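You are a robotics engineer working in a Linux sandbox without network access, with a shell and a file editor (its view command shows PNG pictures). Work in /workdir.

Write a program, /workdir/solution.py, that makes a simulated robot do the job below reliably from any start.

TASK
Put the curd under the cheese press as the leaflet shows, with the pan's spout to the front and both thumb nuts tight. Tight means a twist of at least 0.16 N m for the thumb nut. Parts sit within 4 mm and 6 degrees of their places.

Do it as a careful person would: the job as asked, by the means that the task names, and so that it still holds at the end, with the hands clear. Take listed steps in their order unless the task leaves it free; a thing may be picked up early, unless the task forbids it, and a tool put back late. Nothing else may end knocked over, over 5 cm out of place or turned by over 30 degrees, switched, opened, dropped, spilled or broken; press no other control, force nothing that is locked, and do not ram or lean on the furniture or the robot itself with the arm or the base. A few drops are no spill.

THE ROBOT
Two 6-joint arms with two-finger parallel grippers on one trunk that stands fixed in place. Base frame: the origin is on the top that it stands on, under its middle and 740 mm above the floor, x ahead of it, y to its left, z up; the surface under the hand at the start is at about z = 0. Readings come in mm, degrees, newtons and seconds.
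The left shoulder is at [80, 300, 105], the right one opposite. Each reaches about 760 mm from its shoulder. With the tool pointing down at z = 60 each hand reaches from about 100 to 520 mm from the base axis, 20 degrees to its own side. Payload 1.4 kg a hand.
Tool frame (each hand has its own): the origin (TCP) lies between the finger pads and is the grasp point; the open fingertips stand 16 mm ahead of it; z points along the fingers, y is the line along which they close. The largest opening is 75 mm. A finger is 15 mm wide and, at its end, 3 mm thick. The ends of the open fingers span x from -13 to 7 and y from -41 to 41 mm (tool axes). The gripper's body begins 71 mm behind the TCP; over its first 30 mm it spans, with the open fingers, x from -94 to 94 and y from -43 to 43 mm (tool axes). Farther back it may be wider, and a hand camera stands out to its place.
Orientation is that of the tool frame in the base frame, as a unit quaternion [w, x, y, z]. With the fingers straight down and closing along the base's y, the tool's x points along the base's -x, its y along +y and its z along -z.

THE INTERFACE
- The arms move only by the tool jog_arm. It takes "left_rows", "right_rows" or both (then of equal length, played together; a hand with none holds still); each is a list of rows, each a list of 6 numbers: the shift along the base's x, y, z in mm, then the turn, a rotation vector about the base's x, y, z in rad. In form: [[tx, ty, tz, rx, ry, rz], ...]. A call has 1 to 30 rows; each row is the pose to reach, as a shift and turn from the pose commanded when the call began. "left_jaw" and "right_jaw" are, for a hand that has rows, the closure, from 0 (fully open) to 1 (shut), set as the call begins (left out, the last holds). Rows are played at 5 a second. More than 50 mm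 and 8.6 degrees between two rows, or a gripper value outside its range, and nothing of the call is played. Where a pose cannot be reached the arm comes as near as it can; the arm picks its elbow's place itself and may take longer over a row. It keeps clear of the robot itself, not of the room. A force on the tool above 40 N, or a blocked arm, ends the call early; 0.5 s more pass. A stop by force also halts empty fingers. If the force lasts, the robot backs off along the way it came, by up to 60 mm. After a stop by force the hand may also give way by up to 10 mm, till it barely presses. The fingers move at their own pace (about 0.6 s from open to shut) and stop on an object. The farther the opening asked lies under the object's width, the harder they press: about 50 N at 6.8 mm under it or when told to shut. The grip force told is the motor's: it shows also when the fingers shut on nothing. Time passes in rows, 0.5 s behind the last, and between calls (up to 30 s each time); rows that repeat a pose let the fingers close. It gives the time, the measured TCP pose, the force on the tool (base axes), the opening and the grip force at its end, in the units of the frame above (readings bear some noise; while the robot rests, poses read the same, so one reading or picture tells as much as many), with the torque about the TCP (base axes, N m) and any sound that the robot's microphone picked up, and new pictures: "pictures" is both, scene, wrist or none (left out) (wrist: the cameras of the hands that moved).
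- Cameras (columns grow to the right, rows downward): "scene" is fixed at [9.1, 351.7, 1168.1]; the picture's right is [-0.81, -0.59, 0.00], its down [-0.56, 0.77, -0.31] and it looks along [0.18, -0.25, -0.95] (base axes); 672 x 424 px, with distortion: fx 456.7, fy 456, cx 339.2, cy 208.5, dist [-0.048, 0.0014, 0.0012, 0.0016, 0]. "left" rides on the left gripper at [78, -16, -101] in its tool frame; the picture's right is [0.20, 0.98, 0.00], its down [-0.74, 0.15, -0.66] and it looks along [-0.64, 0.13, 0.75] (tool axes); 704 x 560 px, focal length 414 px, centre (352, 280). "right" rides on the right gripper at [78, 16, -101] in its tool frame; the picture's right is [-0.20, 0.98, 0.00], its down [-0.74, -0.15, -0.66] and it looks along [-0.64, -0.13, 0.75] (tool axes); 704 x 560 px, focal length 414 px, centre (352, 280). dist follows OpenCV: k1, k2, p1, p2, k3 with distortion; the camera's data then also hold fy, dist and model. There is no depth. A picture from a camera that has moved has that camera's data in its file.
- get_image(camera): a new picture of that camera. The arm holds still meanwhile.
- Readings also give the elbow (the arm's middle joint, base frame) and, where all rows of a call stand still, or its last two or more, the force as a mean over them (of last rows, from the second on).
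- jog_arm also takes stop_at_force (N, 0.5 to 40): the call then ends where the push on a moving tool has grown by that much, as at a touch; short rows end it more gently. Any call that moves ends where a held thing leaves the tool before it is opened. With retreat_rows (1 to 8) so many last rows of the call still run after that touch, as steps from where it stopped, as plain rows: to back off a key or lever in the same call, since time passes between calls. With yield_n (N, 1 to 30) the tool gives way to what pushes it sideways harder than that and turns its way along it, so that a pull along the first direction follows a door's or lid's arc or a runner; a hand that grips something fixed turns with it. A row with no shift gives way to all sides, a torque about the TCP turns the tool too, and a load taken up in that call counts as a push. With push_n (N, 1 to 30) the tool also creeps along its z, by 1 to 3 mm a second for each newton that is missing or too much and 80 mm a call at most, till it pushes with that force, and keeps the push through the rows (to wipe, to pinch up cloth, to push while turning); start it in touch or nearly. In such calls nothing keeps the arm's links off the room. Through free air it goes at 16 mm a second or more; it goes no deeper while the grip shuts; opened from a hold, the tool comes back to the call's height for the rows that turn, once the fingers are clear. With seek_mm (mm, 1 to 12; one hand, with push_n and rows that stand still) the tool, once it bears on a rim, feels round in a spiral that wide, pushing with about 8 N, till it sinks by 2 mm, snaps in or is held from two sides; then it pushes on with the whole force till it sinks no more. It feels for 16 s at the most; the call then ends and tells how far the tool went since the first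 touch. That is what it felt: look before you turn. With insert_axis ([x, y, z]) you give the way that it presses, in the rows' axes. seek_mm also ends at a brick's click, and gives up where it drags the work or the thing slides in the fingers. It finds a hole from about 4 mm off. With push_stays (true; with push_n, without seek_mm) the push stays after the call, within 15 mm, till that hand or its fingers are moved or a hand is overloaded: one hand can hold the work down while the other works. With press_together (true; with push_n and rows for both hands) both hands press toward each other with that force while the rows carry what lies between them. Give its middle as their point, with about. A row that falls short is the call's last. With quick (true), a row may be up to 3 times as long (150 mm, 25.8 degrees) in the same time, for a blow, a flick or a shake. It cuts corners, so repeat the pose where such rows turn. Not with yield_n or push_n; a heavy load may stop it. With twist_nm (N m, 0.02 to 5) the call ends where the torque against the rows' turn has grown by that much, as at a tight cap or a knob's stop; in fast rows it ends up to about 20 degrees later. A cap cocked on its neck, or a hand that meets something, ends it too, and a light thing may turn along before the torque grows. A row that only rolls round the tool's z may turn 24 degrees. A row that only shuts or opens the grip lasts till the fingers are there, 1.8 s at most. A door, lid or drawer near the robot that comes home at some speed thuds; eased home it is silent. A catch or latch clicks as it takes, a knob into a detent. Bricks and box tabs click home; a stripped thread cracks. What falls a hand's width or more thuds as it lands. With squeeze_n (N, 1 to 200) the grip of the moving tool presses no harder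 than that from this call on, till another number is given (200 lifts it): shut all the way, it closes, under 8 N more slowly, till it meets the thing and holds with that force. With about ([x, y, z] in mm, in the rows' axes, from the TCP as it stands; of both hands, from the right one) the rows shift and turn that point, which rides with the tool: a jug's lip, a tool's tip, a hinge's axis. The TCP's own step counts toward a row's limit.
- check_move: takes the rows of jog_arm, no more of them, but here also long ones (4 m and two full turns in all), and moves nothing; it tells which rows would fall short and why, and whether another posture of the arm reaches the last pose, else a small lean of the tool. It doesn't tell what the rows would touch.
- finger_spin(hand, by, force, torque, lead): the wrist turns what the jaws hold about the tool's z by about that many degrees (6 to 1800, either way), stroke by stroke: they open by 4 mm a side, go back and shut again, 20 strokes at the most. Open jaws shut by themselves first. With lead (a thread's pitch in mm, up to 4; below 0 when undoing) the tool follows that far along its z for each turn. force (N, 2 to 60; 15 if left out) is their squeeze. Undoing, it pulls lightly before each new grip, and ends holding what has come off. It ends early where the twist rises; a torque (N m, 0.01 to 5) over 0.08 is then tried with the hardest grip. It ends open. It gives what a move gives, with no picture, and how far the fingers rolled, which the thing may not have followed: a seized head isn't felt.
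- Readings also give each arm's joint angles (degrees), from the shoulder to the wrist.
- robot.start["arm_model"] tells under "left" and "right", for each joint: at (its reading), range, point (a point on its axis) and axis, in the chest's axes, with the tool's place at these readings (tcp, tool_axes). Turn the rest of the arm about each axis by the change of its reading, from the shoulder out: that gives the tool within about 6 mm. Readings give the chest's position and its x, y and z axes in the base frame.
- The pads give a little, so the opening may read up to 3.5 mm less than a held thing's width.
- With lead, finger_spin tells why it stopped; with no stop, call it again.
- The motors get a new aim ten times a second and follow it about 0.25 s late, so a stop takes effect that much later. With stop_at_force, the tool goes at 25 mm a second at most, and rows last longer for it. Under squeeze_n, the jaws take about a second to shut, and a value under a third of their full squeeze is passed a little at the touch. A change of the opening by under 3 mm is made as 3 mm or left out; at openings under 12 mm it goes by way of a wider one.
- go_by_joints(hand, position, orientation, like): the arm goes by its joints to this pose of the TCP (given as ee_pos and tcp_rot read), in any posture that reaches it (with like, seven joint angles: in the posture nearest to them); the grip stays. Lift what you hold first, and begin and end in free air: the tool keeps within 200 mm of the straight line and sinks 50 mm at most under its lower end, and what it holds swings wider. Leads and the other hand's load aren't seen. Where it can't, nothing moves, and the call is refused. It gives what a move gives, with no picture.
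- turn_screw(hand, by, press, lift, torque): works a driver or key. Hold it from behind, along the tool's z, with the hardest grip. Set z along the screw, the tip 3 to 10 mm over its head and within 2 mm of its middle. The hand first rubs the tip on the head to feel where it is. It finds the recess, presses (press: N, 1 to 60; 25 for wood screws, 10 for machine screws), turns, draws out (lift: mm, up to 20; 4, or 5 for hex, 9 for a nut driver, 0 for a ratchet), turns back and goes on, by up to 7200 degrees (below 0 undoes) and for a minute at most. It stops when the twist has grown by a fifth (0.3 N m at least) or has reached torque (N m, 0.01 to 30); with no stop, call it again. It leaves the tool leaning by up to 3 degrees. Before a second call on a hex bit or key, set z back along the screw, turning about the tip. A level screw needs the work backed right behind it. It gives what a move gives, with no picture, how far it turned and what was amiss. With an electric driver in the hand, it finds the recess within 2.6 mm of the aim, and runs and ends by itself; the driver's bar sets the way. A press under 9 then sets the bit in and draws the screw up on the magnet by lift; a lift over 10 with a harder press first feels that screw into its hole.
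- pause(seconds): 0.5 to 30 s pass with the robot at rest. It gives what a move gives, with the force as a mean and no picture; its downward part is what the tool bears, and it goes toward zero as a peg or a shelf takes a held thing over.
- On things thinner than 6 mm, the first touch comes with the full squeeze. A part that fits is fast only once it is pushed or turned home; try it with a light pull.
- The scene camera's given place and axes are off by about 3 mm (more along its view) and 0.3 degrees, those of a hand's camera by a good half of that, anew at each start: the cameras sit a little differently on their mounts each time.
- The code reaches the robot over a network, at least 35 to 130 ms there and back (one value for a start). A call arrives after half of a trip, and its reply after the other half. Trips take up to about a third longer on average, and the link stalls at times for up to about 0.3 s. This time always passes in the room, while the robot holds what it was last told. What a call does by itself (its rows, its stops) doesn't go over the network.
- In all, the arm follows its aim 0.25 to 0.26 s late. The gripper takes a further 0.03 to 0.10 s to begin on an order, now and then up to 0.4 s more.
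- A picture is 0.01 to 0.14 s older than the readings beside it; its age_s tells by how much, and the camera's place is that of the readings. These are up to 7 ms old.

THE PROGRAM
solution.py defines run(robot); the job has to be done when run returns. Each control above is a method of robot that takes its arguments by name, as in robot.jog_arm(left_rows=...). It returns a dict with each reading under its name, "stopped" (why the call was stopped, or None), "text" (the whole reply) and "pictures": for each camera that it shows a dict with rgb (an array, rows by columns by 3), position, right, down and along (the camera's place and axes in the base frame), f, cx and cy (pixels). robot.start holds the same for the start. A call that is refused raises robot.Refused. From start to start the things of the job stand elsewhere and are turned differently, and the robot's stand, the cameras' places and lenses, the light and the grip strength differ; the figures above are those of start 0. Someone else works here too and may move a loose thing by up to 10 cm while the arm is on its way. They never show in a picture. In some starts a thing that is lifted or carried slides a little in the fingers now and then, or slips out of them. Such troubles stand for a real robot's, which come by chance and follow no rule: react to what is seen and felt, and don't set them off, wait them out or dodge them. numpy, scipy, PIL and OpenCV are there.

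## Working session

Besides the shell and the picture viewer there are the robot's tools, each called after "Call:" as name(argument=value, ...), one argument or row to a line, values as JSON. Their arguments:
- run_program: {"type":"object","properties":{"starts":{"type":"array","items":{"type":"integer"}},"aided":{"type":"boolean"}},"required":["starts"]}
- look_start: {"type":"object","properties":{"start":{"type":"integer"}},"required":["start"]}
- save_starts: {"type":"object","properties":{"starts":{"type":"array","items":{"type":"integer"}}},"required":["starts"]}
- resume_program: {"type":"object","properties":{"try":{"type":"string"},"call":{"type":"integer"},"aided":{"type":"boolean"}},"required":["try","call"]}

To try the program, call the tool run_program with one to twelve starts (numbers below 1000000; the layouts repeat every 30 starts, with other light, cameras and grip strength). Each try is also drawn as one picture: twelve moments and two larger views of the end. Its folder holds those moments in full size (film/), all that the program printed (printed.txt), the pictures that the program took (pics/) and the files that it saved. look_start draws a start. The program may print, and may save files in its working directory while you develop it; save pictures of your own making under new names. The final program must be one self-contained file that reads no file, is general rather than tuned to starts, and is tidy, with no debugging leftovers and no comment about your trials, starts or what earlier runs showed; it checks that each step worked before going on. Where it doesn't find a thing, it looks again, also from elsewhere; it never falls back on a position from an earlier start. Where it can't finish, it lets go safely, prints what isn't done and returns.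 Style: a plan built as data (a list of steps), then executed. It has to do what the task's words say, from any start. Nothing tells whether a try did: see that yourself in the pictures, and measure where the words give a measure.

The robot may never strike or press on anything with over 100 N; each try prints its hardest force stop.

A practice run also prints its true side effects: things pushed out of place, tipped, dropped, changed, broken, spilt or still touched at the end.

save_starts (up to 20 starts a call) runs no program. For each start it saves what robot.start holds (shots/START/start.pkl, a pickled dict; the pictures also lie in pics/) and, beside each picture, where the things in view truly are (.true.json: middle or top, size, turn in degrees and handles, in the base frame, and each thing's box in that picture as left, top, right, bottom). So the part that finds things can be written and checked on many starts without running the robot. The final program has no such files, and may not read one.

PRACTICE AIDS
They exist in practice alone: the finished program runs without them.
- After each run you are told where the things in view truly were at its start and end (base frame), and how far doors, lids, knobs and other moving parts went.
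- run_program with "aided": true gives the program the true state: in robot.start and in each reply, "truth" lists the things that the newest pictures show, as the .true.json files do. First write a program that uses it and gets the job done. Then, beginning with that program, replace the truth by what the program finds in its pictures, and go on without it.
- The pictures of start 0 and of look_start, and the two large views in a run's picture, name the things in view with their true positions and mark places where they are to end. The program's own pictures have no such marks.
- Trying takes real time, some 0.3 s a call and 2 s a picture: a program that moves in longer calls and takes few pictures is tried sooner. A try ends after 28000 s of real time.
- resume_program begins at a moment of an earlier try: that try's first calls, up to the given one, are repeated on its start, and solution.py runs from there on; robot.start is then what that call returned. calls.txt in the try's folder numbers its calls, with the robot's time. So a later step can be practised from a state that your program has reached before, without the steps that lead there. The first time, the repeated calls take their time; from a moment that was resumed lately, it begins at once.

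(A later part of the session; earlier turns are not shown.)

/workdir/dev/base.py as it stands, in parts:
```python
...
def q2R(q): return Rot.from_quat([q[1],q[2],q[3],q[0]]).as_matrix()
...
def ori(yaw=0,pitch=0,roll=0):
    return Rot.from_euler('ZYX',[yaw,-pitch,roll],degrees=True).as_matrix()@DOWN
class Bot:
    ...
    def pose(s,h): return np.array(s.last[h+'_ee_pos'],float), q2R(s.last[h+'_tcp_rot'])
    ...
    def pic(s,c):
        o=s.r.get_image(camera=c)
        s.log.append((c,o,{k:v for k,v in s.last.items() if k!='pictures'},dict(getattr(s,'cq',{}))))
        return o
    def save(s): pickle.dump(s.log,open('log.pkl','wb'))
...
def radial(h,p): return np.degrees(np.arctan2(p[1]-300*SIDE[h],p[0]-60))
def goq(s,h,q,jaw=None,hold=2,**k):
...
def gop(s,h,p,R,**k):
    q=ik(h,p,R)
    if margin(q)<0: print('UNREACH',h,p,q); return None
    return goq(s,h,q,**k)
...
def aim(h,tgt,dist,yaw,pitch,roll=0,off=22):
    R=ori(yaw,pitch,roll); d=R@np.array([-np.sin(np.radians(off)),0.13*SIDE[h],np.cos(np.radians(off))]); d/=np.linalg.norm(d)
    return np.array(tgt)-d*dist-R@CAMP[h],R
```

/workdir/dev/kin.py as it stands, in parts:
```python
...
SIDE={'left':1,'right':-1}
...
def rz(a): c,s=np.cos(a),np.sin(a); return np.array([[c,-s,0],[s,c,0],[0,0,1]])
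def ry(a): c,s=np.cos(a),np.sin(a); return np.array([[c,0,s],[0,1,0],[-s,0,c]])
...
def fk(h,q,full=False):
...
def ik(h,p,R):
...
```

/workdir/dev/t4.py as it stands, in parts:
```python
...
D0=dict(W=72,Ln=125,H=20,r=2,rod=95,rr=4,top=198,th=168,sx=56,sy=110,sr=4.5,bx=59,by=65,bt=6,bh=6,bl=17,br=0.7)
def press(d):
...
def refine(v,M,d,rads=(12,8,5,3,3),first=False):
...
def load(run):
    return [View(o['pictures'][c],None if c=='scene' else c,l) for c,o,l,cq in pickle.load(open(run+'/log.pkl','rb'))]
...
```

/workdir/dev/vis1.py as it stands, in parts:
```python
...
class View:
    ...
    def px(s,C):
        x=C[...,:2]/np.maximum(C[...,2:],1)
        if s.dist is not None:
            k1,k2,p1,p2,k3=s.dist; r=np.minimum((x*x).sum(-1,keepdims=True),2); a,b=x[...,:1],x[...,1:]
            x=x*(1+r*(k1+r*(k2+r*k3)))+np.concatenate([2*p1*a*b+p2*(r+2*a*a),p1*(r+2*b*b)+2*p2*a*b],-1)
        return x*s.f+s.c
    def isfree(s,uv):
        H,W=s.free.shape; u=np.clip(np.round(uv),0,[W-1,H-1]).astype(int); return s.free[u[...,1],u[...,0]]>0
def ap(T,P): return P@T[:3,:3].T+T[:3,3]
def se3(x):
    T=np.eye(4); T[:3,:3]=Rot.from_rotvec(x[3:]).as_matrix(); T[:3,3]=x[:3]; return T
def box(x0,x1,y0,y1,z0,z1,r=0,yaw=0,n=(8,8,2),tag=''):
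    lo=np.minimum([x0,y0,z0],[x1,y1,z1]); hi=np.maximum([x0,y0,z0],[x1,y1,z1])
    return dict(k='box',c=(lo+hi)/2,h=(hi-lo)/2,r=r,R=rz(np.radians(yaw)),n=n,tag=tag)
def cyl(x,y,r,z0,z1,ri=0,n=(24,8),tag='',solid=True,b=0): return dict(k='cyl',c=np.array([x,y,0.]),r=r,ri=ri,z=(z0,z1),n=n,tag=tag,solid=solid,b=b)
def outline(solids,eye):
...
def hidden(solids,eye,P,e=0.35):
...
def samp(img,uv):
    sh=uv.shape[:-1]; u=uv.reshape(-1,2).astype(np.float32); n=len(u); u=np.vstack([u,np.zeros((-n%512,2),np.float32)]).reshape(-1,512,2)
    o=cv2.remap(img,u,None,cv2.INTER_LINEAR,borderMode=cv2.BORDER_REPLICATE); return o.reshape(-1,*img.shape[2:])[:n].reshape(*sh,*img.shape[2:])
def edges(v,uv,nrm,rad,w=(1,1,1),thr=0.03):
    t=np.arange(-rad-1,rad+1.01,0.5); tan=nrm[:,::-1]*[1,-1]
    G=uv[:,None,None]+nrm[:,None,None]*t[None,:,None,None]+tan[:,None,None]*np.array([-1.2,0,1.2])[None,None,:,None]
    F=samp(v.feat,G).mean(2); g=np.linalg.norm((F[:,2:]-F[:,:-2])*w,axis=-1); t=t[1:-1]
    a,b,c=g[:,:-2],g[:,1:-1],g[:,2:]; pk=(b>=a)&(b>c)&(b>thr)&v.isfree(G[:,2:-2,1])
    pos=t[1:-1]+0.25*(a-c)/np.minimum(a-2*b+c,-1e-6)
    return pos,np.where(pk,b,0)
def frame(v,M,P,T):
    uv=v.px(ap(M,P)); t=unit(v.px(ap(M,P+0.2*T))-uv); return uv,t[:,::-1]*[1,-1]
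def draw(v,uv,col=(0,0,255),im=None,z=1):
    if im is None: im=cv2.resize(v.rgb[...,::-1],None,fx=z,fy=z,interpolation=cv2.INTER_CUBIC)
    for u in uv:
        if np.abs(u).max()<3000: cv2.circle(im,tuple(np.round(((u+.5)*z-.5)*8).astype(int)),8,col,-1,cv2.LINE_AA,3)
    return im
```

View /workdir/dev/v.png

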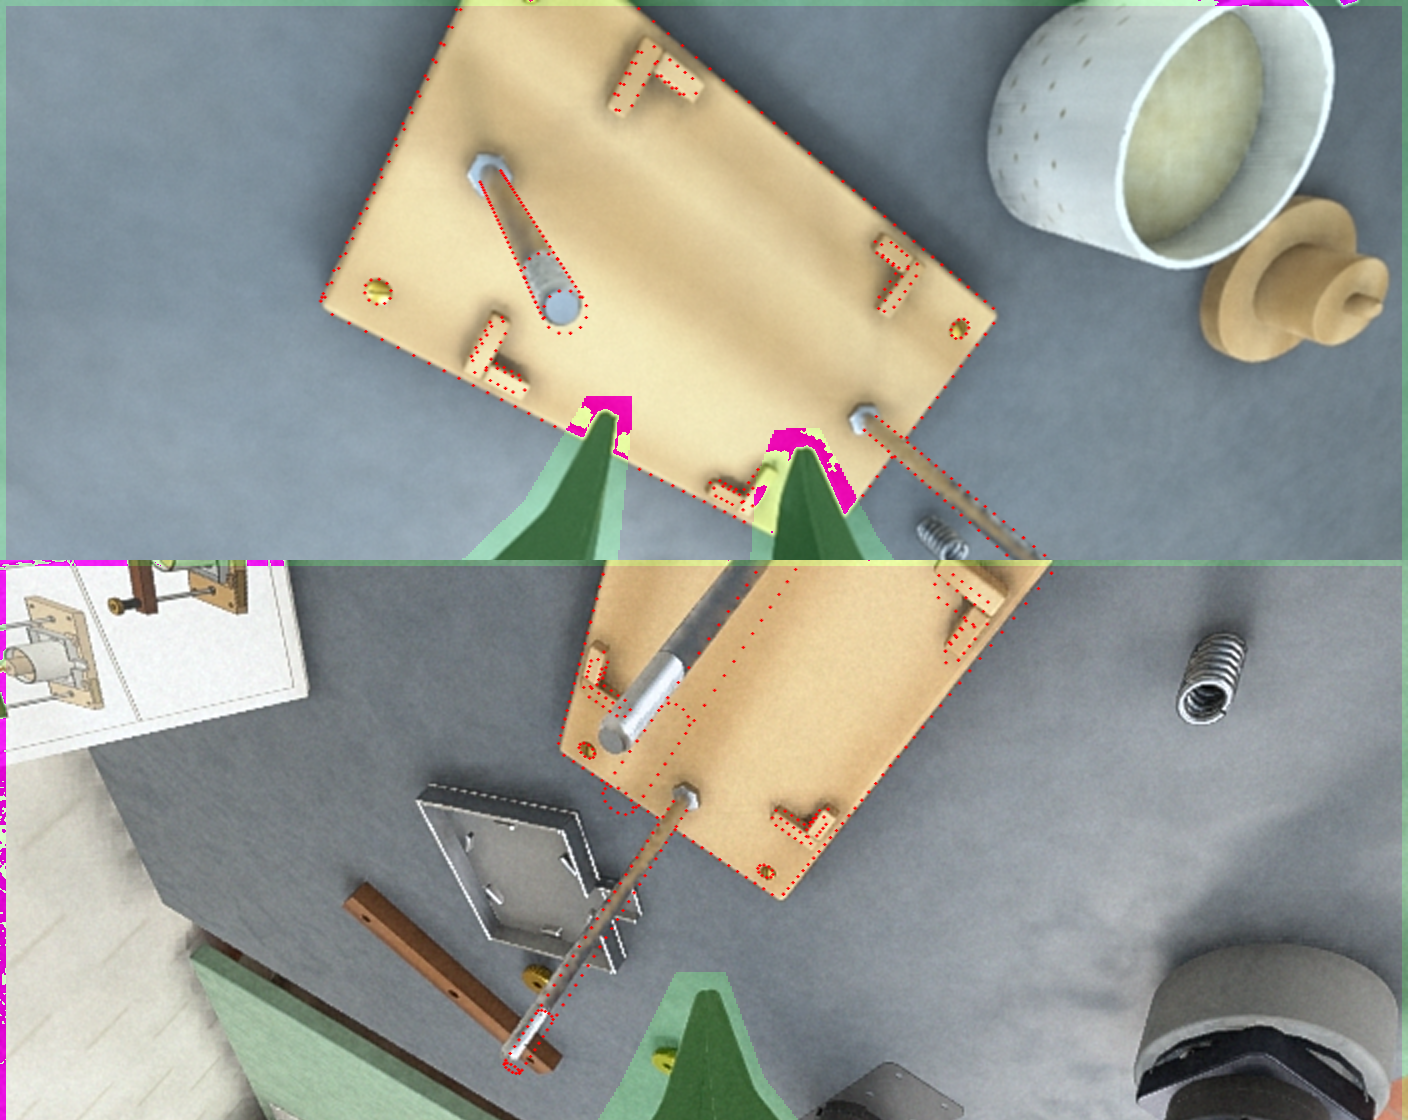

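```bash
cd /workdir; cat > dev/t5.py <<'E'
import pickle,sys; sys.path.insert(0,'dev')
from t4 import *
import t4
from scipy.optimize import least_squares
V=load('runs/006_start0'); Ms=pickle.load(open('dev/Ms.pkl','rb'))
def fkT(h,q):
    p,R=fk(h,q); T=np.eye(4); T[:3,:3]=R; T[:3,3]=p; return T
def grav(h,q):
    p,R,sh,el,w4,w=fk(h,q,True); m=[(sh+el)/2,(el+w4)/2,w,w+R@[10,0,70]]; ms=[1.4,1.0,0.6,0.8]
    A=rz(-SIDE[h]*np.radians(q[0])); B_=A@ry(np.radians(q[1]+q[2]+q[3])); y=A[:,1]
    def tq(o,ax,i0): return sum(np.cross(m[i]-o,[0,0,-9.81e-3*ms[i]])@ax for i in range(i0,4))
    return np.array([0,tq(sh,y,0),tq(el,y,1),tq(w4,y,2),tq(w,-SIDE[h]*B_[:,0],3),tq(w,-SIDE[h]*R[:,2],3)])
def pred(v,x):
    k=0 if v.hand=='left' else 1; a=x[3+k*18:21+k*18]
    Bx=se3([294+x[0],-15+x[1],0,0,0,x[2]*.0175])
    return np.linalg.inv(fkT(v.hand,v.q+a[:6]+a[6:12]*grav(v.hand,v.q))@v.mount@se3(a[12:18]*[1,1,1,.0175,.0175,.0175]))@Bx
PR=np.r_[3,3,.4,([3]*6+[.3]*6+[1.5]*3+[.2]*3)*2]
def err(v,M,x):
    E=v.mount@pred(v,x)@np.linalg.inv(M)@np.linalg.inv(v.mount); return np.r_[E[:3,3],np.degrees(Rot.from_matrix(E[:3,:3]).as_rotvec())]
def kinfit(Ms):
    f=lambda x: np.r_[np.concatenate([err(v,M,x)/[1,1,1,.2,.2,.2] for v,M in zip(V,Ms) if v.hand]),x/PR]
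    return least_squares(f,np.zeros(39),loss='cauchy',f_scale=1.5).x
def dimfit(Ms,d,keys):
    A=np.zeros((len(keys),)*2); b=np.zeros(len(keys))
    for v,M in zip(V,Ms):
        if not v.hand: continue
        M,(ok,tg,n,w)=refine(v,M,d,(3,)); eye=np.linalg.inv(M)[:3,3]
        def res(d,x): return ((v.px(ap(se3(x)@M,outline(press(d),eye)[0][ok]))-tg)*n).sum(1)
        r=res(d,np.zeros(6)); Jp=np.stack([(res(d,e*1e-4)-r)*1e4 for e in np.eye(6)],1); Jd=np.stack([(res({**d,k:d[k]+1e-3},np.zeros(6))-r)*1e3 for k in keys],1)
        Jd[abs(Jd)>20]=0
        Jd-=Jp@np.linalg.solve(Jp.T@(Jp*w[:,None]),Jp.T@(Jd*w[:,None])); A+=Jd.T@(Jd*w[:,None]); b-=Jd.T@(w*r)
    return {**d,**{k:round(d[k]+1.5*u,2) for k,u in zip(keys,np.linalg.solve(A+np.eye(len(keys)),b))}}
if __name__=='__main__':
    d=dict(D0); d['top']=196; d['th']=166
    x=kinfit(Ms); print(x)
    Ms=[refine(v,pred(v,x),d,(6,4,3))[0] if v.hand else None for v in V]
    for it in range(8):
        d=dimfit(Ms,d,[k for k in d if k not in('rod','br','sr')]); Ms=[refine(v,M,d,(4,3))[0] if v.hand else None for v,M in zip(V,Ms)]; print({k:float(u) for k,u in d.items()})
    x=kinfit(Ms); print(x[:3]);print(x[3:].reshape(6,6))
    for v,M in zip(V,Ms):
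        if v.hand: print(v.hand,v.q.round(),err(v,M,x))
    pickle.dump((Ms,d,x),open('dev/Ms2.pkl','wb'))
E
python3 dev/t5.py
```

```text
[ 9.33 -1.    0.49 -0.78 -0.7   0.76 -0.95 -0.39 -2.74  0.    0.07  0.05  0.09 -0.03 -0.07  0.28  1.44  2.51  0.16  0.03  0.02 -0.14  0.04  2.28 -4.   -0.63  2.1   0.    0.02  0.19 -0.08 -0.17  0.
 -2.8   2.04 -8.76 -0.07 -0.04  0.03]
{'W': 72.38, 'Ln': 125.34, 'H': 19.91, 'r': 1.33, 'rod': 95.0, 'rr': 3.86, 'top': 197.21, 'th': 167.18, 'sx': 56.29, 'sy': 110.19, 'sr': 4.5, 'bx': 59.0, 'by': 65.08, 'bt': 6.72, 'bh': 6.12, 'bl': 17.35, 'br': 0.7}
{'W': 72.42, 'Ln': 125.41, 'H': 19.91, 'r': 0.93, 'rod': 95.0, 'rr': 3.8, 'top': 197.62, 'th': 167.77, 'sx': 56.4, 'sy': 110.26, 'sr': 4.5, 'bx': 59.02, 'by': 65.18, 'bt': 7.15, 'bh': 6.31, 'bl': 17.68, 'br': 0.7}
{'W': 72.44, 'Ln': 125.44, 'H': 20.02, 'r': 0.88, 'rod': 95.0, 'rr': 3.77, 'top': 197.7, 'th': 168.13, 'sx': 56.43, 'sy': 110.27, 'sr': 4.5, 'bx': 59.04, 'by': 65.16, 'bt': 7.41, 'bh': 6.42, 'bl': 17.79, 'br': 0.7}
{'W': 72.46, 'Ln': 125.45, 'H': 20.11, 'r': 0.93, 'rod': 95.0, 'rr': 3.76, 'top': 197.46, 'th': 168.25, 'sx': 56.42, 'sy': 110.25, 'sr': 4.5, 'bx': 59.04, 'by': 65.09, 'bt': 7.57, 'bh': 6.5, 'bl': 17.83, 'br': 0.7}
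{'W': 72.46, 'Ln': 125.44, 'H': 20.16, 'r': 1.01, 'rod': 95.0, 'rr': 3.75, 'top': 196.99, 'th': 168.28, 'sx': 56.4, 'sy': 110.21, 'sr': 4.5, 'bx': 59.03, 'by': 65.03, 'bt': 7.65, 'bh': 6.56, 'bl': 17.84, 'br': 0.7}
{'W': 72.46, 'Ln': 125.46, 'H': 20.16, 'r': 1.06, 'rod': 95.0, 'rr': 3.76, 'top': 196.59, 'th': 168.23, 'sx': 56.39, 'sy': 110.2, 'sr': 4.5, 'bx': 59.02, 'by': 65.0, 'bt': 7.7, 'bh': 6.57, 'bl': 17.86, 'br': 0.7}
{'W': 72.48, 'Ln': 125.49, 'H': 20.16, 'r': 1.14, 'rod': 95.0, 'rr': 3.77, 'top': 196.42, 'th': 168.21, 'sx': 56.4, 'sy': 110.2, 'sr': 4.5, 'bx': 59.02, 'by': 64.99, 'bt': 7.72, 'bh': 6.57, 'bl': 17.88, 'br': 0.7}
{'W': 72.48, 'Ln': 125.49, 'H': 20.18, 'r': 1.17, 'rod': 95.0, 'rr': 3.78, 'top': 196.36, 'th': 168.25, 'sx': 56.4, 'sy': 110.19, 'sr': 4.5, 'bx': 59.02, 'by': 64.98, 'bt': 7.73, 'bh': 6.57, 'bl': 17.88, 'br': 0.7}
[11.27 -0.6   0.58]
[[-0.88 -0.36  0.16 -0.87 -0.2  -2.73]
 [ 0.    0.08  0.06  0.24  0.02 -0.09]
 [-0.23  0.96  0.01  0.06 -0.04 -0.01]
 [-0.31  0.74 -0.7  -1.26 -0.72  1.99]
 [-0.   -0.02  0.16 -0.25 -0.1   0.01]
 [-0.29 -0.56 -0.44 -0.04 -0.16 -0.1 ]]
left [ 57. -37. 111.  72.  94. -94.] [-0.04 -0.01  0.9   0.14  0.03 -0.03]
left [ 37. -37. 111.  71.  85. -87.] [-0.36  1.1   0.59 -0.   -0.11  0.15]
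left [ 49. -38.  96.  82.  88. -60.] [ 0.75 -0.75 -1.39 -0.3  -0.29  0.03]
left [ 36. -25. 106.  66.  81. -91.] [-0.54  1.57 -0.26 -0.02  0.02  0.11]
left [ 69. -39. 105.  85.  95. -58.] [ 0.43 -1.63 -0.05  0.02  0.2   0.08]
left [ 75. -39. 110.  83. 119. -84.] [ 0.66 -0.75 -0.15 -0.29  0.09 -0.14]
left [ 59.   1.  81.  82. 100. -96.] [-2.07  1.31 -0.01  0.04  0.22  0.03]
left [ 84. -33. 112.  73. 127. -69.] [-0.95  0.16  0.74  0.16  0.15  0.33]
left [ 33. -15.  90.  82.  70. -42.] [ 0.05  0.2  -0.07 -0.08  0.03  0.05]
left [ 40. -12.  88.  73.  77.  87.] [-0.3   0.68  0.13  0.05 -0.05 -0.15]
left [ 61. -39. 101.  80.  96. -58.] [ 0.42 -0.65  0.12  0.1   0.03  0.  ]
left [ 56. -32. 106.  71. 101. -51.] [-0.5  -0.13  0.33  0.15 -0.1   0.2 ]
left [ 54. -10.  84.  82.  86. -64.] [-1.12 -0.48  0.65  0.01  0.2   0.13]
left [ 26. -16.  90.  78.  61.  78.] [ 0.72  0.45  0.17 -0.09  0.19 -0.01]
left [ 55. -40. 105.  82. 103. -72.] [-0.41  0.02 -0.04 -0.16 -0.2   0.02]
left [ 20. -35. 104.  83.  64. -53.] [ 1.01 -0.09 -1.   -0.22 -0.24  0.05]
left [26.  1. 89. 82. 59. 89.] [-0.29 -0.78 -1.24  0.19 -0.2  -0.23]
left [30. 10. 73. 82. 62. 48.] [-0.21  0.11 -0.59  0.04 -0.23 -0.15]
left [33. -7. 96. 68. 70. 90.] [-0.26 -0.4  -0.02  0.11  0.05 -0.08]
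left [ 24. -31.  99.  81.  68. -94.] [-0.    0.52  0.15  0.03 -0.09 -0.05]
left [ 33. -32. 103.  78.  67. -53.] [ 1.42  0.81  0.11 -0.03  0.12 -0.19]
left [ 17. -15. 101.  75.  54.  61.] [ 0.62 -0.86 -0.28 -0.05  0.11 -0.07]
right [31. -8. 88. 72. 60. 95.] [ 0.02  0.43 -0.45 -0.   -0.22  0.1 ]
right [ 43. -36. 106.  76.  92. -98.] [16.58  6.7  -0.91  0.66 -2.42  0.88]
right [ 28. -14.  89.  85.  65.  92.] [ 0.45  0.15 -0.52 -0.07 -0.12 -0.09]
right [ 41. -24.  95.  79.  78. -87.] [11.99  1.46 -9.26  0.67 -0.65  0.67]
right [ 43.  -9.  82.  84.  87. -15.] [-1.73  0.23 -0.95  0.11 -0.03 -0.03]
right [ 83. -38. 113.  75. 116. -75.] [ 0.58  0.31  0.43 -0.05 -0.01 -0.11]
right [ 36. -28. 104.  71.  80. -89.] [ 4.08  3.89 -4.46  0.49  0.04 -0.11]
right [ 28. -18.  85.  80.  68.  94.] [ 0.86 -0.69 -0.67 -0.05 -0.01 -0.03]
right [ 34. -30. 105.  71.  69. -81.] [ 9.99 -2.78  2.87 -0.98  0.07  0.71]
right [ 79. -15.  96.  77. 122. -86.] [-1.21 -0.03  1.16 -0.02  0.09 -0.01]
right [ 63. -35. 108.  75. 101. -92.] [-1.14 -0.42 -0.16 -0.   -0.1  -0.19]
right [36. -3. 71. 84. 72. 74.] [ 0.67  0.08 -0.43  0.11  0.09 -0.08]
right [ 59. -30. 103.  79.  92. -71.] [-0.09 -0.08 -0.11 -0.1   0.18  0.1 ]
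right [ 77. -28. 108.  74. 122. -88.] [ 0.09 -0.16  1.21  0.09  0.08  0.03]
right [ 75. -24. 101.  80. 107. -38.] [ 0.03  0.23  0.66  0.05  0.15 -0.06]
right [ 19. -35.  98.  83.  71. -91.] [11.63 -5.8  -6.14 -1.12 -0.53  0.63]
right [ 31. -26.  92.  80.  74. -93.] [11.74 -0.81 -0.05  0.19 -1.27  1.11]
right [ 76. -14.  88.  84. 108. -96.] [-1.71  0.91  0.63 -0.2   0.19  0.04]
right [ 79. -34. 111.  78. 122. -74.] [ 0.31 -0.22  0.99  0.08  0.06  0.02]
right [ 82. -16.  99.  79. 119. -92.] [-0.91  0.21  1.52 -0.11  0.29  0.04]
right [ 50. -39. 111.  67.  88. -66.] [ 6.31 -7.17 -3.94 -1.64 -0.25 -0.3 ]
right [ 63. -36. 110.  66. 106. -82.] [-0.31 -0.61  0.05 -0.03 -0.13 -0.05]
```

```bash
cd /workdir; cat dev/kin.py dev/base.py > solution.py; cat >> solution.py <<'E'
def run(robot):
    b=Bot(robot)
    def look(h,t,d,dy,p,off=22,jaw=0):
        P,R=aim(h,t,d,radial(h,t)+dy,p,off=off)
        if P[2]<45: print('low',P); return
        if b.gop(h,P,R,jaw=jaw): b.pic(h)
    H=[0,0,70,70,90,0]
    b.goq('right',H); b.goq('left',H)
    for t,vs in (((357,241,10),[(250,0,0),(240,50,5),(240,-50,5),(250,0,25)]),((406,459,10),[(270,0,10),(220,-60,0),(200,50,0)]),((338,365,7),[(170,0,0),(170,60,0),(170,0,-20),(190,0,30)])):
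        for v in vs: look('left',t,*v)
    b.gop('left',[290,365,40],ori(0,38)); b.pic('left')
    b.goq('left',H)
    for t,vs in (((467,-289,30),[(210,0,0),(210,-50,10),(210,40,0),(220,0,25)]),((451,-131,60),[(230,0,5),(220,-50,10),(220,0,25)])):
        for v in vs: look('right',t,*v)
    b.goq('right',H)
    b.gop('right',[280,-250,150],ori(0,0))
    for v in [(170,-25,0),(170,-70,0),(180,-25,25)]: look('right',(262,-212,15),*v)
    b.gop('right',[280,-250,150],ori(0,0))
    b.goq('right',H)
    b.gop('left',[330,130,300],ori(-80,70),jaw=1)
    b.gop('right',[330,-230,300],ori(0,50),jaw=0); b.pic('left')
    b.gop('left',[330,130,330],ori(-80,85)); b.pic('left')
    b.gop('right',[330,-230,300],ori(0,50)@rz(np.pi/2),jaw=0); b.pic('left')
    b.gop('right',[330,-230,300],ori(0,50)@rz(-np.pi/2),jaw=0); b.pic('left')
    b.save()
E
```

```text
(no output)
```

Call:
run_program(
  starts=[0],
  aided=true,
)

```text
start 0: the program ran to its end; ended at 77 s after 52 calls; force stops 0; side effects: none; picture: runs/007_start0/film.png
truly, at the start (base frame, mm): whey pan middle [357.0, 241.0, 10.0], turned -58.0 degrees; curd mould middle [451.0, -131.0, 41.0], turned -114.0 degrees; wooden follower middle [467.0, -289.0, 32.0], turned 40.0 degrees; cross bar middle [406.0, 459.0, 10.0], turned 156.0 degrees; coil spring middle [155.0, -105.0, 15.0], turned -171.0 degrees; coil spring middle [262.0, -212.0, 15.0], turned -6.0 degrees; thumb nut middle [213.0, 364.0, 7.0], turned 73.0 degrees; thumb nut middle [338.0, 365.0, 7.0], turned 90.0 degrees; leaflet middle [642.0, 8.0, 133.0], turned -87.0 degrees
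truly, at the end (base frame, mm): whey pan middle [357.0, 241.0, 10.0], turned -58.0 degrees; curd mould middle [451.0, -131.0, 41.0], turned -114.0 degrees; wooden follower middle [467.0, -289.0, 32.0], turned 40.0 degrees; cross bar middle [406.0, 459.0, 10.0], turned 156.0 degrees; coil spring middle [155.0, -105.0, 15.0], turned -171.0 degrees; coil spring middle [262.0, -212.0, 15.0], turned -6.0 degrees; thumb nut middle [213.0, 364.0, 7.0], turned 73.0 degrees; thumb nut middle [338.0, 365.0, 7.0], turned 90.0 degrees; leaflet middle [642.0, 8.0, 133.0], turned -87.0 degrees
 3.  46.1 40.5 93.4 90.   1.4]
right goq [ 464.7 -269.7  120.7] err [-0.3 -0.4 -0.6] dir [ 1.  1. -1.  1.  1.  1.] qerr [0.04, 0.1, -0.02, 0.14, 0.27, 0.25] F [0.4, 0.4, -0.4] None
UNREACH right [ 459.6 -280.7  122.1] [  6.4  39.8  51.4  88.7  90.  -35.2]
right goq [ 420.5 -277.9  120.2] err [-1.2  0.9  2. ] dir [ 1. -1.  1. -1. -1. -1.] qerr [0.01, -0.44, 0.08, 0.17, -0.39, -0.28] F [-0.3, 0.2, 0.8] None
UNREACH right [ 429.9 -125.2  169.4] [ 25.2  48.3  23.9 102.8  90.2   1.8]
UNREACH right [ 437.5 -110.4  159.1] [25.1 40.3 40.7 92.8 97.8 51.3]
right goq [ 403.7 -138.   150.2] err [ 1.1  2.5 -0.4] dir [ 1.  1. -1.  1. -1. -1.] qerr [0.38, 0.85, -1.02, 0.59, 0.3, 0.25] F [-0.3, 0.3, -0.9] None
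right goq [ 410.4 -300.   296.8] err [ 0.2 -0.2  2.3] dir [-1. -1. -1.  1. -1. -1.] qerr [-0.11, 0.12, -0.63, 0.27, -0.18, -0.05] F [-0.2, 0.0, -1.3] None
right goq [ 280. -250.  150.] err [-2.4  0.2 -0.2] dir [ 1. -1.  1.  1.  0.  1.] qerr [0.27, -0.16, 0.26, 0.28, 0.16, 0.04] F [0.8, 0.2, 0.2] None
right goq [ 277.  -206.5   70.3] err [-1.3  1.3 -1.6] dir [ 1.  1.  1. -1.  0.  1.] qerr [0.52, 0.23, 0.17, -0.03, 0.36, 0.83] F [0.5, 0.1, 1.2] None
right goq [ 276.5 -218.7   70.3] err [-1.8 -0.6  0. ] dir [-1. -1.  1.  1.  0.  1.] qerr [-0.16, -0.27, 0.29, 0.17, -0.13, 0.14] F [1.1, 0.2, 0.4] None
right goq [ 245.  -204.4   78.2] err [ 0.   0.1 -0.6] dir [ 1. -1.  1. -1.  1. -1.] qerr [0.62, 0.12, 0.1, -0.11, 0.78, 0.19] F [0.7, -0.5, -0.3] None
right goq [ 280. -250.  150.] err [ 0.7 -0.3  0.3] dir [-1.  1. -1.  1. -1. -1.] qerr [-0.01, 0.37, -0.39, 0.27, 0.07, -0.24] F [-1.1, 0.6, -0.6] None
right goq [ 410.4 -300.   296.8] err [1.2 0.1 0.9] dir [-1.  1. -1. -1.  0. -1.] qerr [0.0, -0.02, -0.01, -0.34, -0.12, -0.32] F [0.0, 0.3, -0.7] None
left goq [330. 130. 300.] err [-1.6 -0.2 -0.3] dir [ 1. -1.  1. -1. -1. -1.] qerr [0.03, -0.36, 0.44, -0.06, -0.21, -0.47] F [0.1, -0.3, 0.8] None
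right goq [ 330. -230.  300.] err [ 0.8  0.6 -2.4] dir [ 1. -1.  1. -1.  1.  1.] qerr [0.18, -0.02, 0.61, -0.46, 0.27, 0.21] F [-0.2, 0.0, 0.3] None
left goq [330. 130. 330.] err [-1.9 -0.  -0. ] dir [-1. -1.  1. -1. -1.  1.] qerr [-0.13, -0.28, 0.54, -0.74, -0.62, 0.62] F [-0.3, 0.6, 0.2] None
right goq [ 330. -230.  300.] err [-0.3  0.6 -0.2] dir [-1. -1.  1. -1. -1.  1.] qerr [-0.1, -0.33, 0.46, -0.42, -0.38, 0.14] F [-0.7, 0.2, 0.5] None
right goq [ 330. -230.  300.] err [0.1 0.2 1.1] dir [ 1.  1. -1.  1.  1. -1.] qerr [0.38, 0.1, -0.08, 0.07, 0.68, -0.32] F [0.5, -0.7, -0.6] None
```

```bash
cd /workdir/runs/007_start0/pics; ls *.png | tr '\n' ' '; F=($(ls *.png | tail -n +4)); python3 - <<'E'
import cv2,glob,numpy as np
F=sorted(glob.glob('*.png'))[3:]
def rd(f,a,b,c,d,z=1):
    im=cv2.resize(cv2.imread(f)[::-1,::-1][a:b,c:d],None,fx=z,fy=z,interpolation=cv2.INTER_CUBIC); cv2.putText(im,f[:-4],(5,18),0,0.55,(0,0,255),2); return im
ims=[rd(f,200,560,112,592,0.75) for f in F[:-4]]
while len(ims)%4: ims.append(ims[0]*0)
cv2.imwrite('/workdir/dev/v.png',np.vstack([np.hstack(ims[i:i+4]) for i in range(0,len(ims),4)]))
ims=[rd(f,140,560,0,704) for f in F[-4:]]
cv2.imwrite('/workdir/dev/v2.png',np.vstack([np.hstack(ims[i:i+2]) for i in range(0,len(ims),2)]))
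E
```

```text
000_left.png 000_right.png 000_scene.png 005_left.png 007_left.png 010_left.png 012_left.png 014_left.png 017_left.png 019_left.png 022_left.png 024_left.png 027_left.png 029_left.png 031_left.png 035_right.png 038_right.png 040_right.png 045_right.png 047_right.png 050_right.png 056_left.png 058_left.png 061_left.png 064_left.png 
```

View /workdir/dev/v.png

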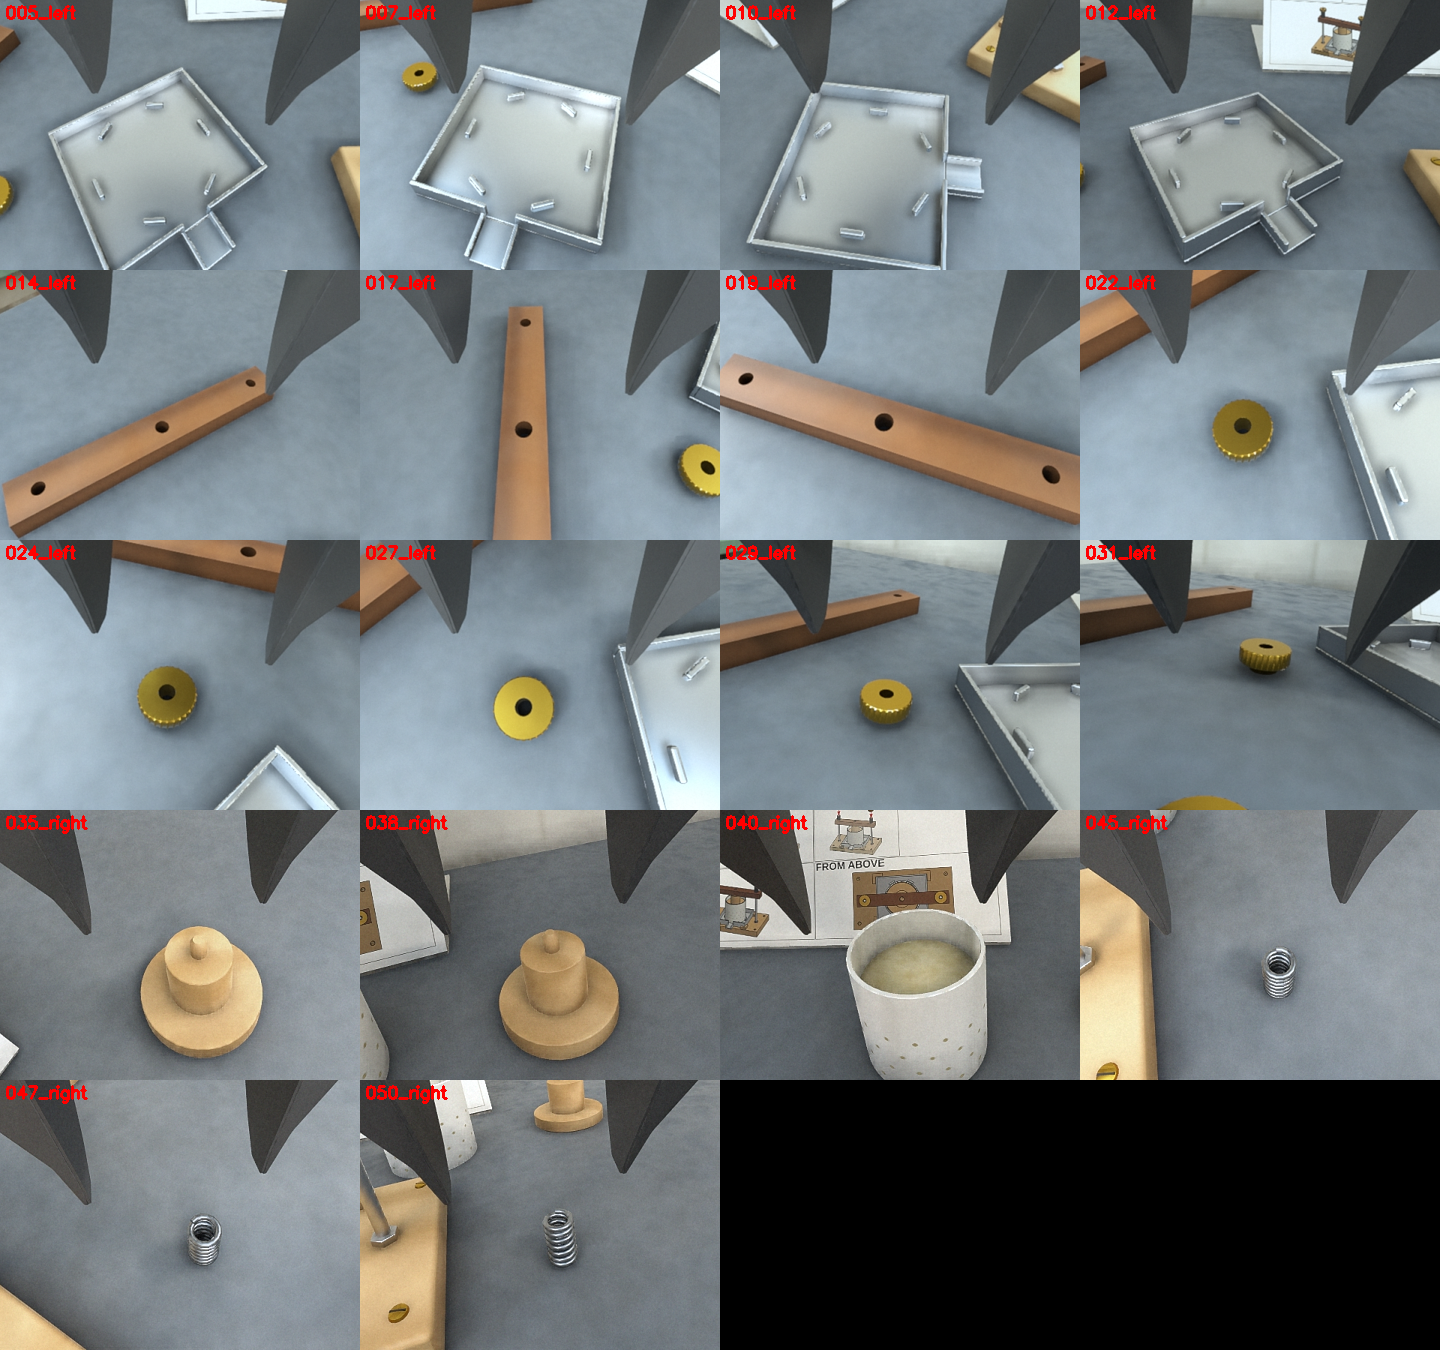

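View /workdir/dev/v2.png

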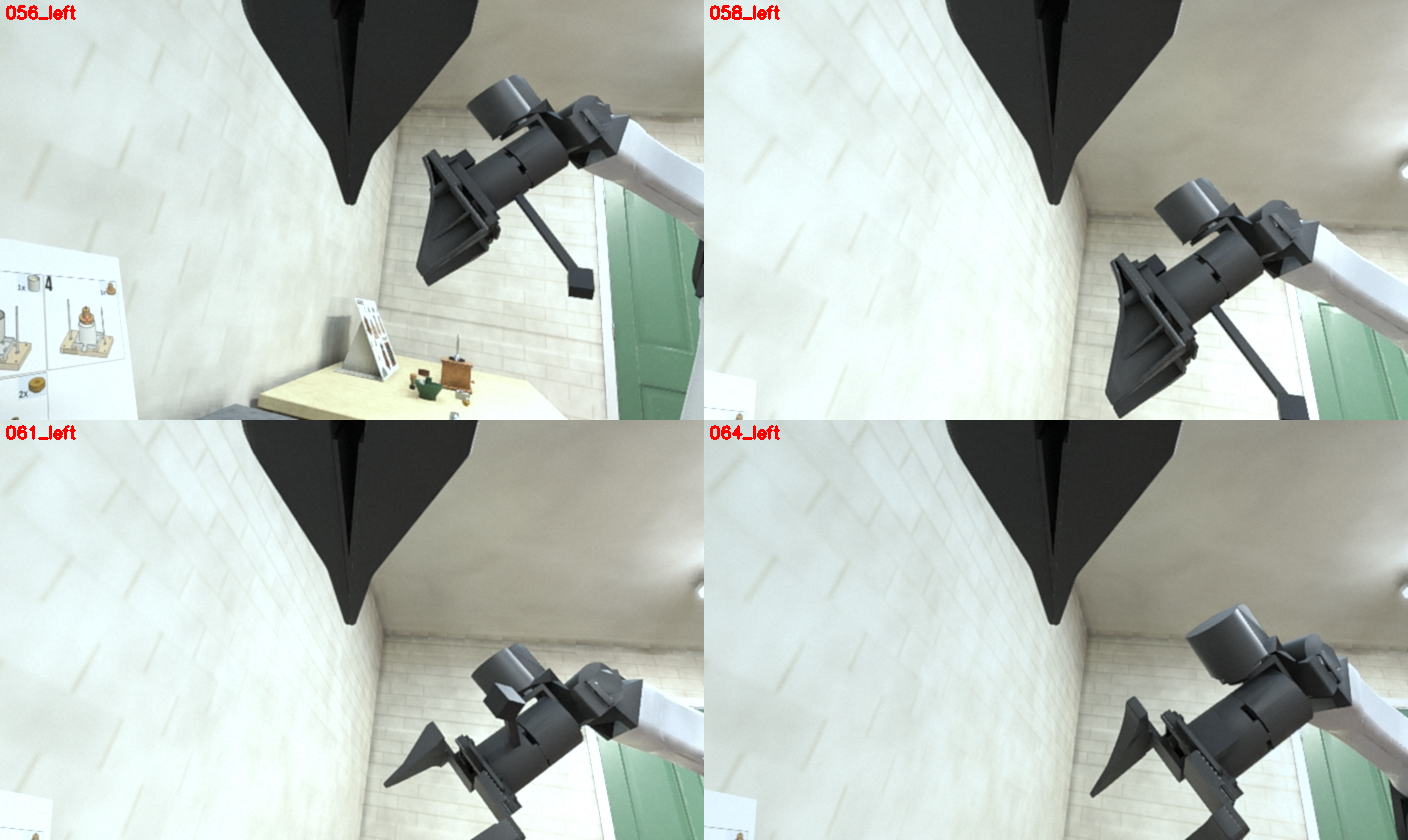

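```bash
cd /workdir; cat > dev/t6.py <<'E'
import pickle,sys; sys.path.insert(0,'dev')
from t4 import *
import t5
from t5 import fkT,grav
Ms,d,x=pickle.load(open('dev/Ms2.pkl','rb'))
L=pickle.load(open('runs/007_start0/log.pkl','rb')); V=load('runs/007_start0')
def tool(h,q):
    a=x[3+(h!='left')*18:][:18]; return fkT(h,q+a[:6]+a[6:12]*grav(h,q))
def cam(v):
    a=x[3+(v.hand!='left')*18:][:18]; return tool(v.hand,v.q)@v.mount@se3(a[12:18]*[1,1,1,.0175,.0175,.0175])
if __name__=='__main__':
  ims=[]
  for i,ax in((-4,0),(-2,1)):
    v=V[i]; l=L[i][2]; Tr=tool('right',ik('right',l['right_ee_pos'],q2R(l['right_tcp_rot'])))
    a,z=np.meshgrid(np.arange(-140,110,.4),np.arange(-280,30,.4))
    P=np.stack([a,0*a+40*np.sign((np.linalg.inv(Tr)@cam(v))[1,3]),z],-1) if ax==0 else np.stack([0*a,a+15,z],-1)
    im=samp(v.rgb,v.px(ap(np.linalg.inv(cam(v))@Tr,P)))[...,::-1].copy(); im=(255*(im/255.)**0.6).astype(np.uint8)
    for k in range(-140,110,20):
        u=int((k+140-(15 if ax else 0))/.4); cv2.line(im,(u,0),(u,2000),(0,200,0) if k else (0,0,255),1); cv2.putText(im,str(k),(u,12),0,0.35,(0,0,255))
    for k in range(-280,30,20):
        u=int((k+280)/.4); cv2.line(im,(0,u),(2000,u),(0,200,0) if k else (0,0,255),1); cv2.putText(im,str(k),(0,u),0,0.35,(0,0,255))
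    ims.append(im)
  cv2.imwrite('dev/v.png',np.hstack(ims))
E
python3 dev/t6.py
cat > dev/t7.py <<'E'
import pickle,sys; sys.path.insert(0,'dev')
from t6 import *
def pan(d):
    a,b,t,H,s,e,hs=d['a'],d['b'],d['t'],d['H'],d['s'],d['e'],d['hs']
    S=[box(-a,a,-b,b,0,d['f'],n=(0,0,0)),box(-a,a,b-t,b,0,H,n=(20,0,1)),box(-a,-a+t,-b,b,0,H,n=(0,20,0)),box(a-t,a,-b,b,0,H,n=(0,20,0)),box(-a,-s,-b,-b+t,0,H,n=(10,0,1)),box(s,a,-b,-b+t,0,H,n=(10,0,1)),
       box(-s,s,-e,-b,0,d['f'],n=(6,0,0)),box(-s-t,-s,-e,-b,0,hs,n=(0,6,2)),box(s,s+t,-e,-b,0,hs,n=(0,6,2))]
    for k in range(6): S.append(box(d['lr'],d['lr']+d['lt'],-d['ll'],d['ll'],d['f'],d['lh'],yaw=60*k,n=(1,4,0)))
    return S
def bar(d): return [box(-d['a'],d['a'],-d['b'],d['b'],0,d['H'],n=(40,6,3))]+[cyl(k*d['p'],0,d['r'] if k else d['r0'],d['H'],d['H'],n=(16,0)) for k in(-1,0,1)]
def nut(d): return [cyl(0,0,d['r'],d['z'],d['H'],ri=d['ri'],n=(32,3)),cyl(0,0,d['hub'],0,d['z'],n=(16,2))]
def fol(d): return [cyl(0,0,d['r'],0,d['z'],n=(48,3)),cyl(0,0,d['rb'],d['z'],d['zb'],n=(32,8)),cyl(0,0,d['rp'],d['zb'],d['zb']+9,n=(0,4))]
def mould(d): return [cyl(0,0,d['r'],0,d['H'],ri=d['ri'],n=(48,12)),cyl(0,0,d['ri']-.6,d['c'],d['c'],n=(48,0))]
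def spring(d): return [cyl(0,0,d['r'],0,d['H'],ri=d['ri'],n=(24,10))]
V6=load('runs/006_start0')
def run(fn,d,pose,idx,fixed=()):
    vs=[V[i] for i in idx]; keys=[k for k in d if k not in fixed]; C=[cam(v) for v in vs]
    n=3+len(keys)+6*len(vs); p=np.zeros(n); pr=np.r_[[20,20,.1],[5]*len(keys),([1.5]*3+[.004]*3)*len(vs)]
    def geo(p,k):
        dd={**d,**{kk:d[kk]+p[3+j] for j,kk in enumerate(keys)}}; o=3+len(keys)+6*k
        M=np.linalg.inv(C[k]@se3(p[o:o+6]))@se3([pose[0]+p[0],pose[1]+p[1],0,0,0,np.radians(pose[2])+p[2]]); S=fn(dd); eye=np.linalg.inv(M)[:3,3]
        return dd,M,S,eye,outline(S,eye)
    for rad in (30,22,15,10,8,6,4,3,3,3,2,2,2):
        A=np.diag(1/pr**2); b=-p/pr**2
        if rad>7: A[3:3+len(keys),3:3+len(keys)]+=1e3*np.eye(len(keys))
        ims=[]
        for k,v in enumerate(vs):
            dd,M,S,eye,(P,T,ok,tag)=geo(p,k); ok&=~hidden(S,eye,P); uv,nr=frame(v,M,P,T); ok&=v.isfree(uv); uv,nr=uv[ok],nr[ok]
            pos,st=edges(v,uv,nr,rad); sg=rad/2; sc=np.minimum(st,.2)/(1+(pos/sg)**2); j=sc.argmax(1); i=np.arange(len(j)); r=pos[i,j]; w=sc[i,j]/(1+(r/sg)**2)*5
            J=np.zeros((len(r),n))
            for c in list(range(3+len(keys)))+list(range(3+len(keys)+6*k,9+len(keys)+6*k)):
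                q=p.copy(); q[c]+=1e-5; _,M2,_,_,o=geo(q,k); J[:,c]=((v.px(ap(M2,o[0][ok]))-uv)*nr).sum(1)*1e5
            A+=J.T@(J*w[:,None]); b+=J.T@(w*r)
            if rad==2:
                im=draw(v,uv,z=3); c=uv.mean(0)*3; s=min(1000,int(np.ptp(uv,axis=0).max()*3+60)); ims.append(cv2.resize(cv2.getRectSubPix(im,(s,s),tuple(c)),(460,460),interpolation=cv2.INTER_AREA)[::-1,::-1])
        p+=np.linalg.solve(A,b)
    print(fn.__name__,p[:3],{k:round(float(u),2) for k,u in dd.items()}); return ims
I=[]
I+=run(pan,dict(a=64,b=58,t=2,H=20,s=11,e=84,hs=10,f=2,lr=46,lt=3,ll=6,lh=8),(357+13*.848,241+13*.53,-58),[0,1,2,3],('f',))[:1]
I+=run(bar,dict(a=115,b=15,H=20,p=95,r=5,r0=5.5),(406,459,156),[4,5,6],('a',))[:1]
I+=run(nut,dict(r=15,z=5,H=14,ri=4.2,hub=9),(338,365,0),[7,8,9,10,11])[4:]
I+=run(fol,dict(r=41,z=12,rb=20,zb=48,rp=4.5),(467,-289,0),[12,13],('r',))[:1]
I+=run(mould,dict(r=45,H=82,ri=42,c=55),(451,-131,0),[14],('r','H'))[:1]
I+=run(spring,dict(r=9,H=30,ri=6),(262,-212,0),[15,16,17],('H',))[:1]
cv2.imwrite('dev/v2.png',np.vstack([np.hstack(I[:3]),np.hstack(I[3:6])]))
E
python3 dev/t7.py
```

```text
pan [ 5.05  4.7  -0.  ] {'a': 63.63, 'b': 57.96, 't': -0.01, 'H': 17.94, 's': 12.35, 'e': 83.62, 'hs': 7.13, 'f': 2.0, 'lr': 47.1, 'lt': 2.07, 'll': 7.09, 'lh': 6.18}
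bar [1.36 6.94 0.  ] {'a': 115.0, 'b': 15.2, 'H': 18.29, 'p': 94.92, 'r': 4.23, 'r0': 5.23}
nut [0.63 5.71 0.  ] {'r': 14.4, 'z': 5.12, 'H': 13.45, 'ri': 3.61, 'hub': 8.34}
fol [5.88 2.17 0.  ] {'r': 41.0, 'z': 12.13, 'rb': 20.92, 'zb': 47.58, 'rp': 5.03}
mould [6.26 2.69 0.  ] {'r': 45.0, 'H': 82.0, 'ri': 41.71, 'c': 55.24}
spring [1.8  3.92 0.  ] {'r': 6.71, 'H': 30.0, 'ri': 5.23}
```

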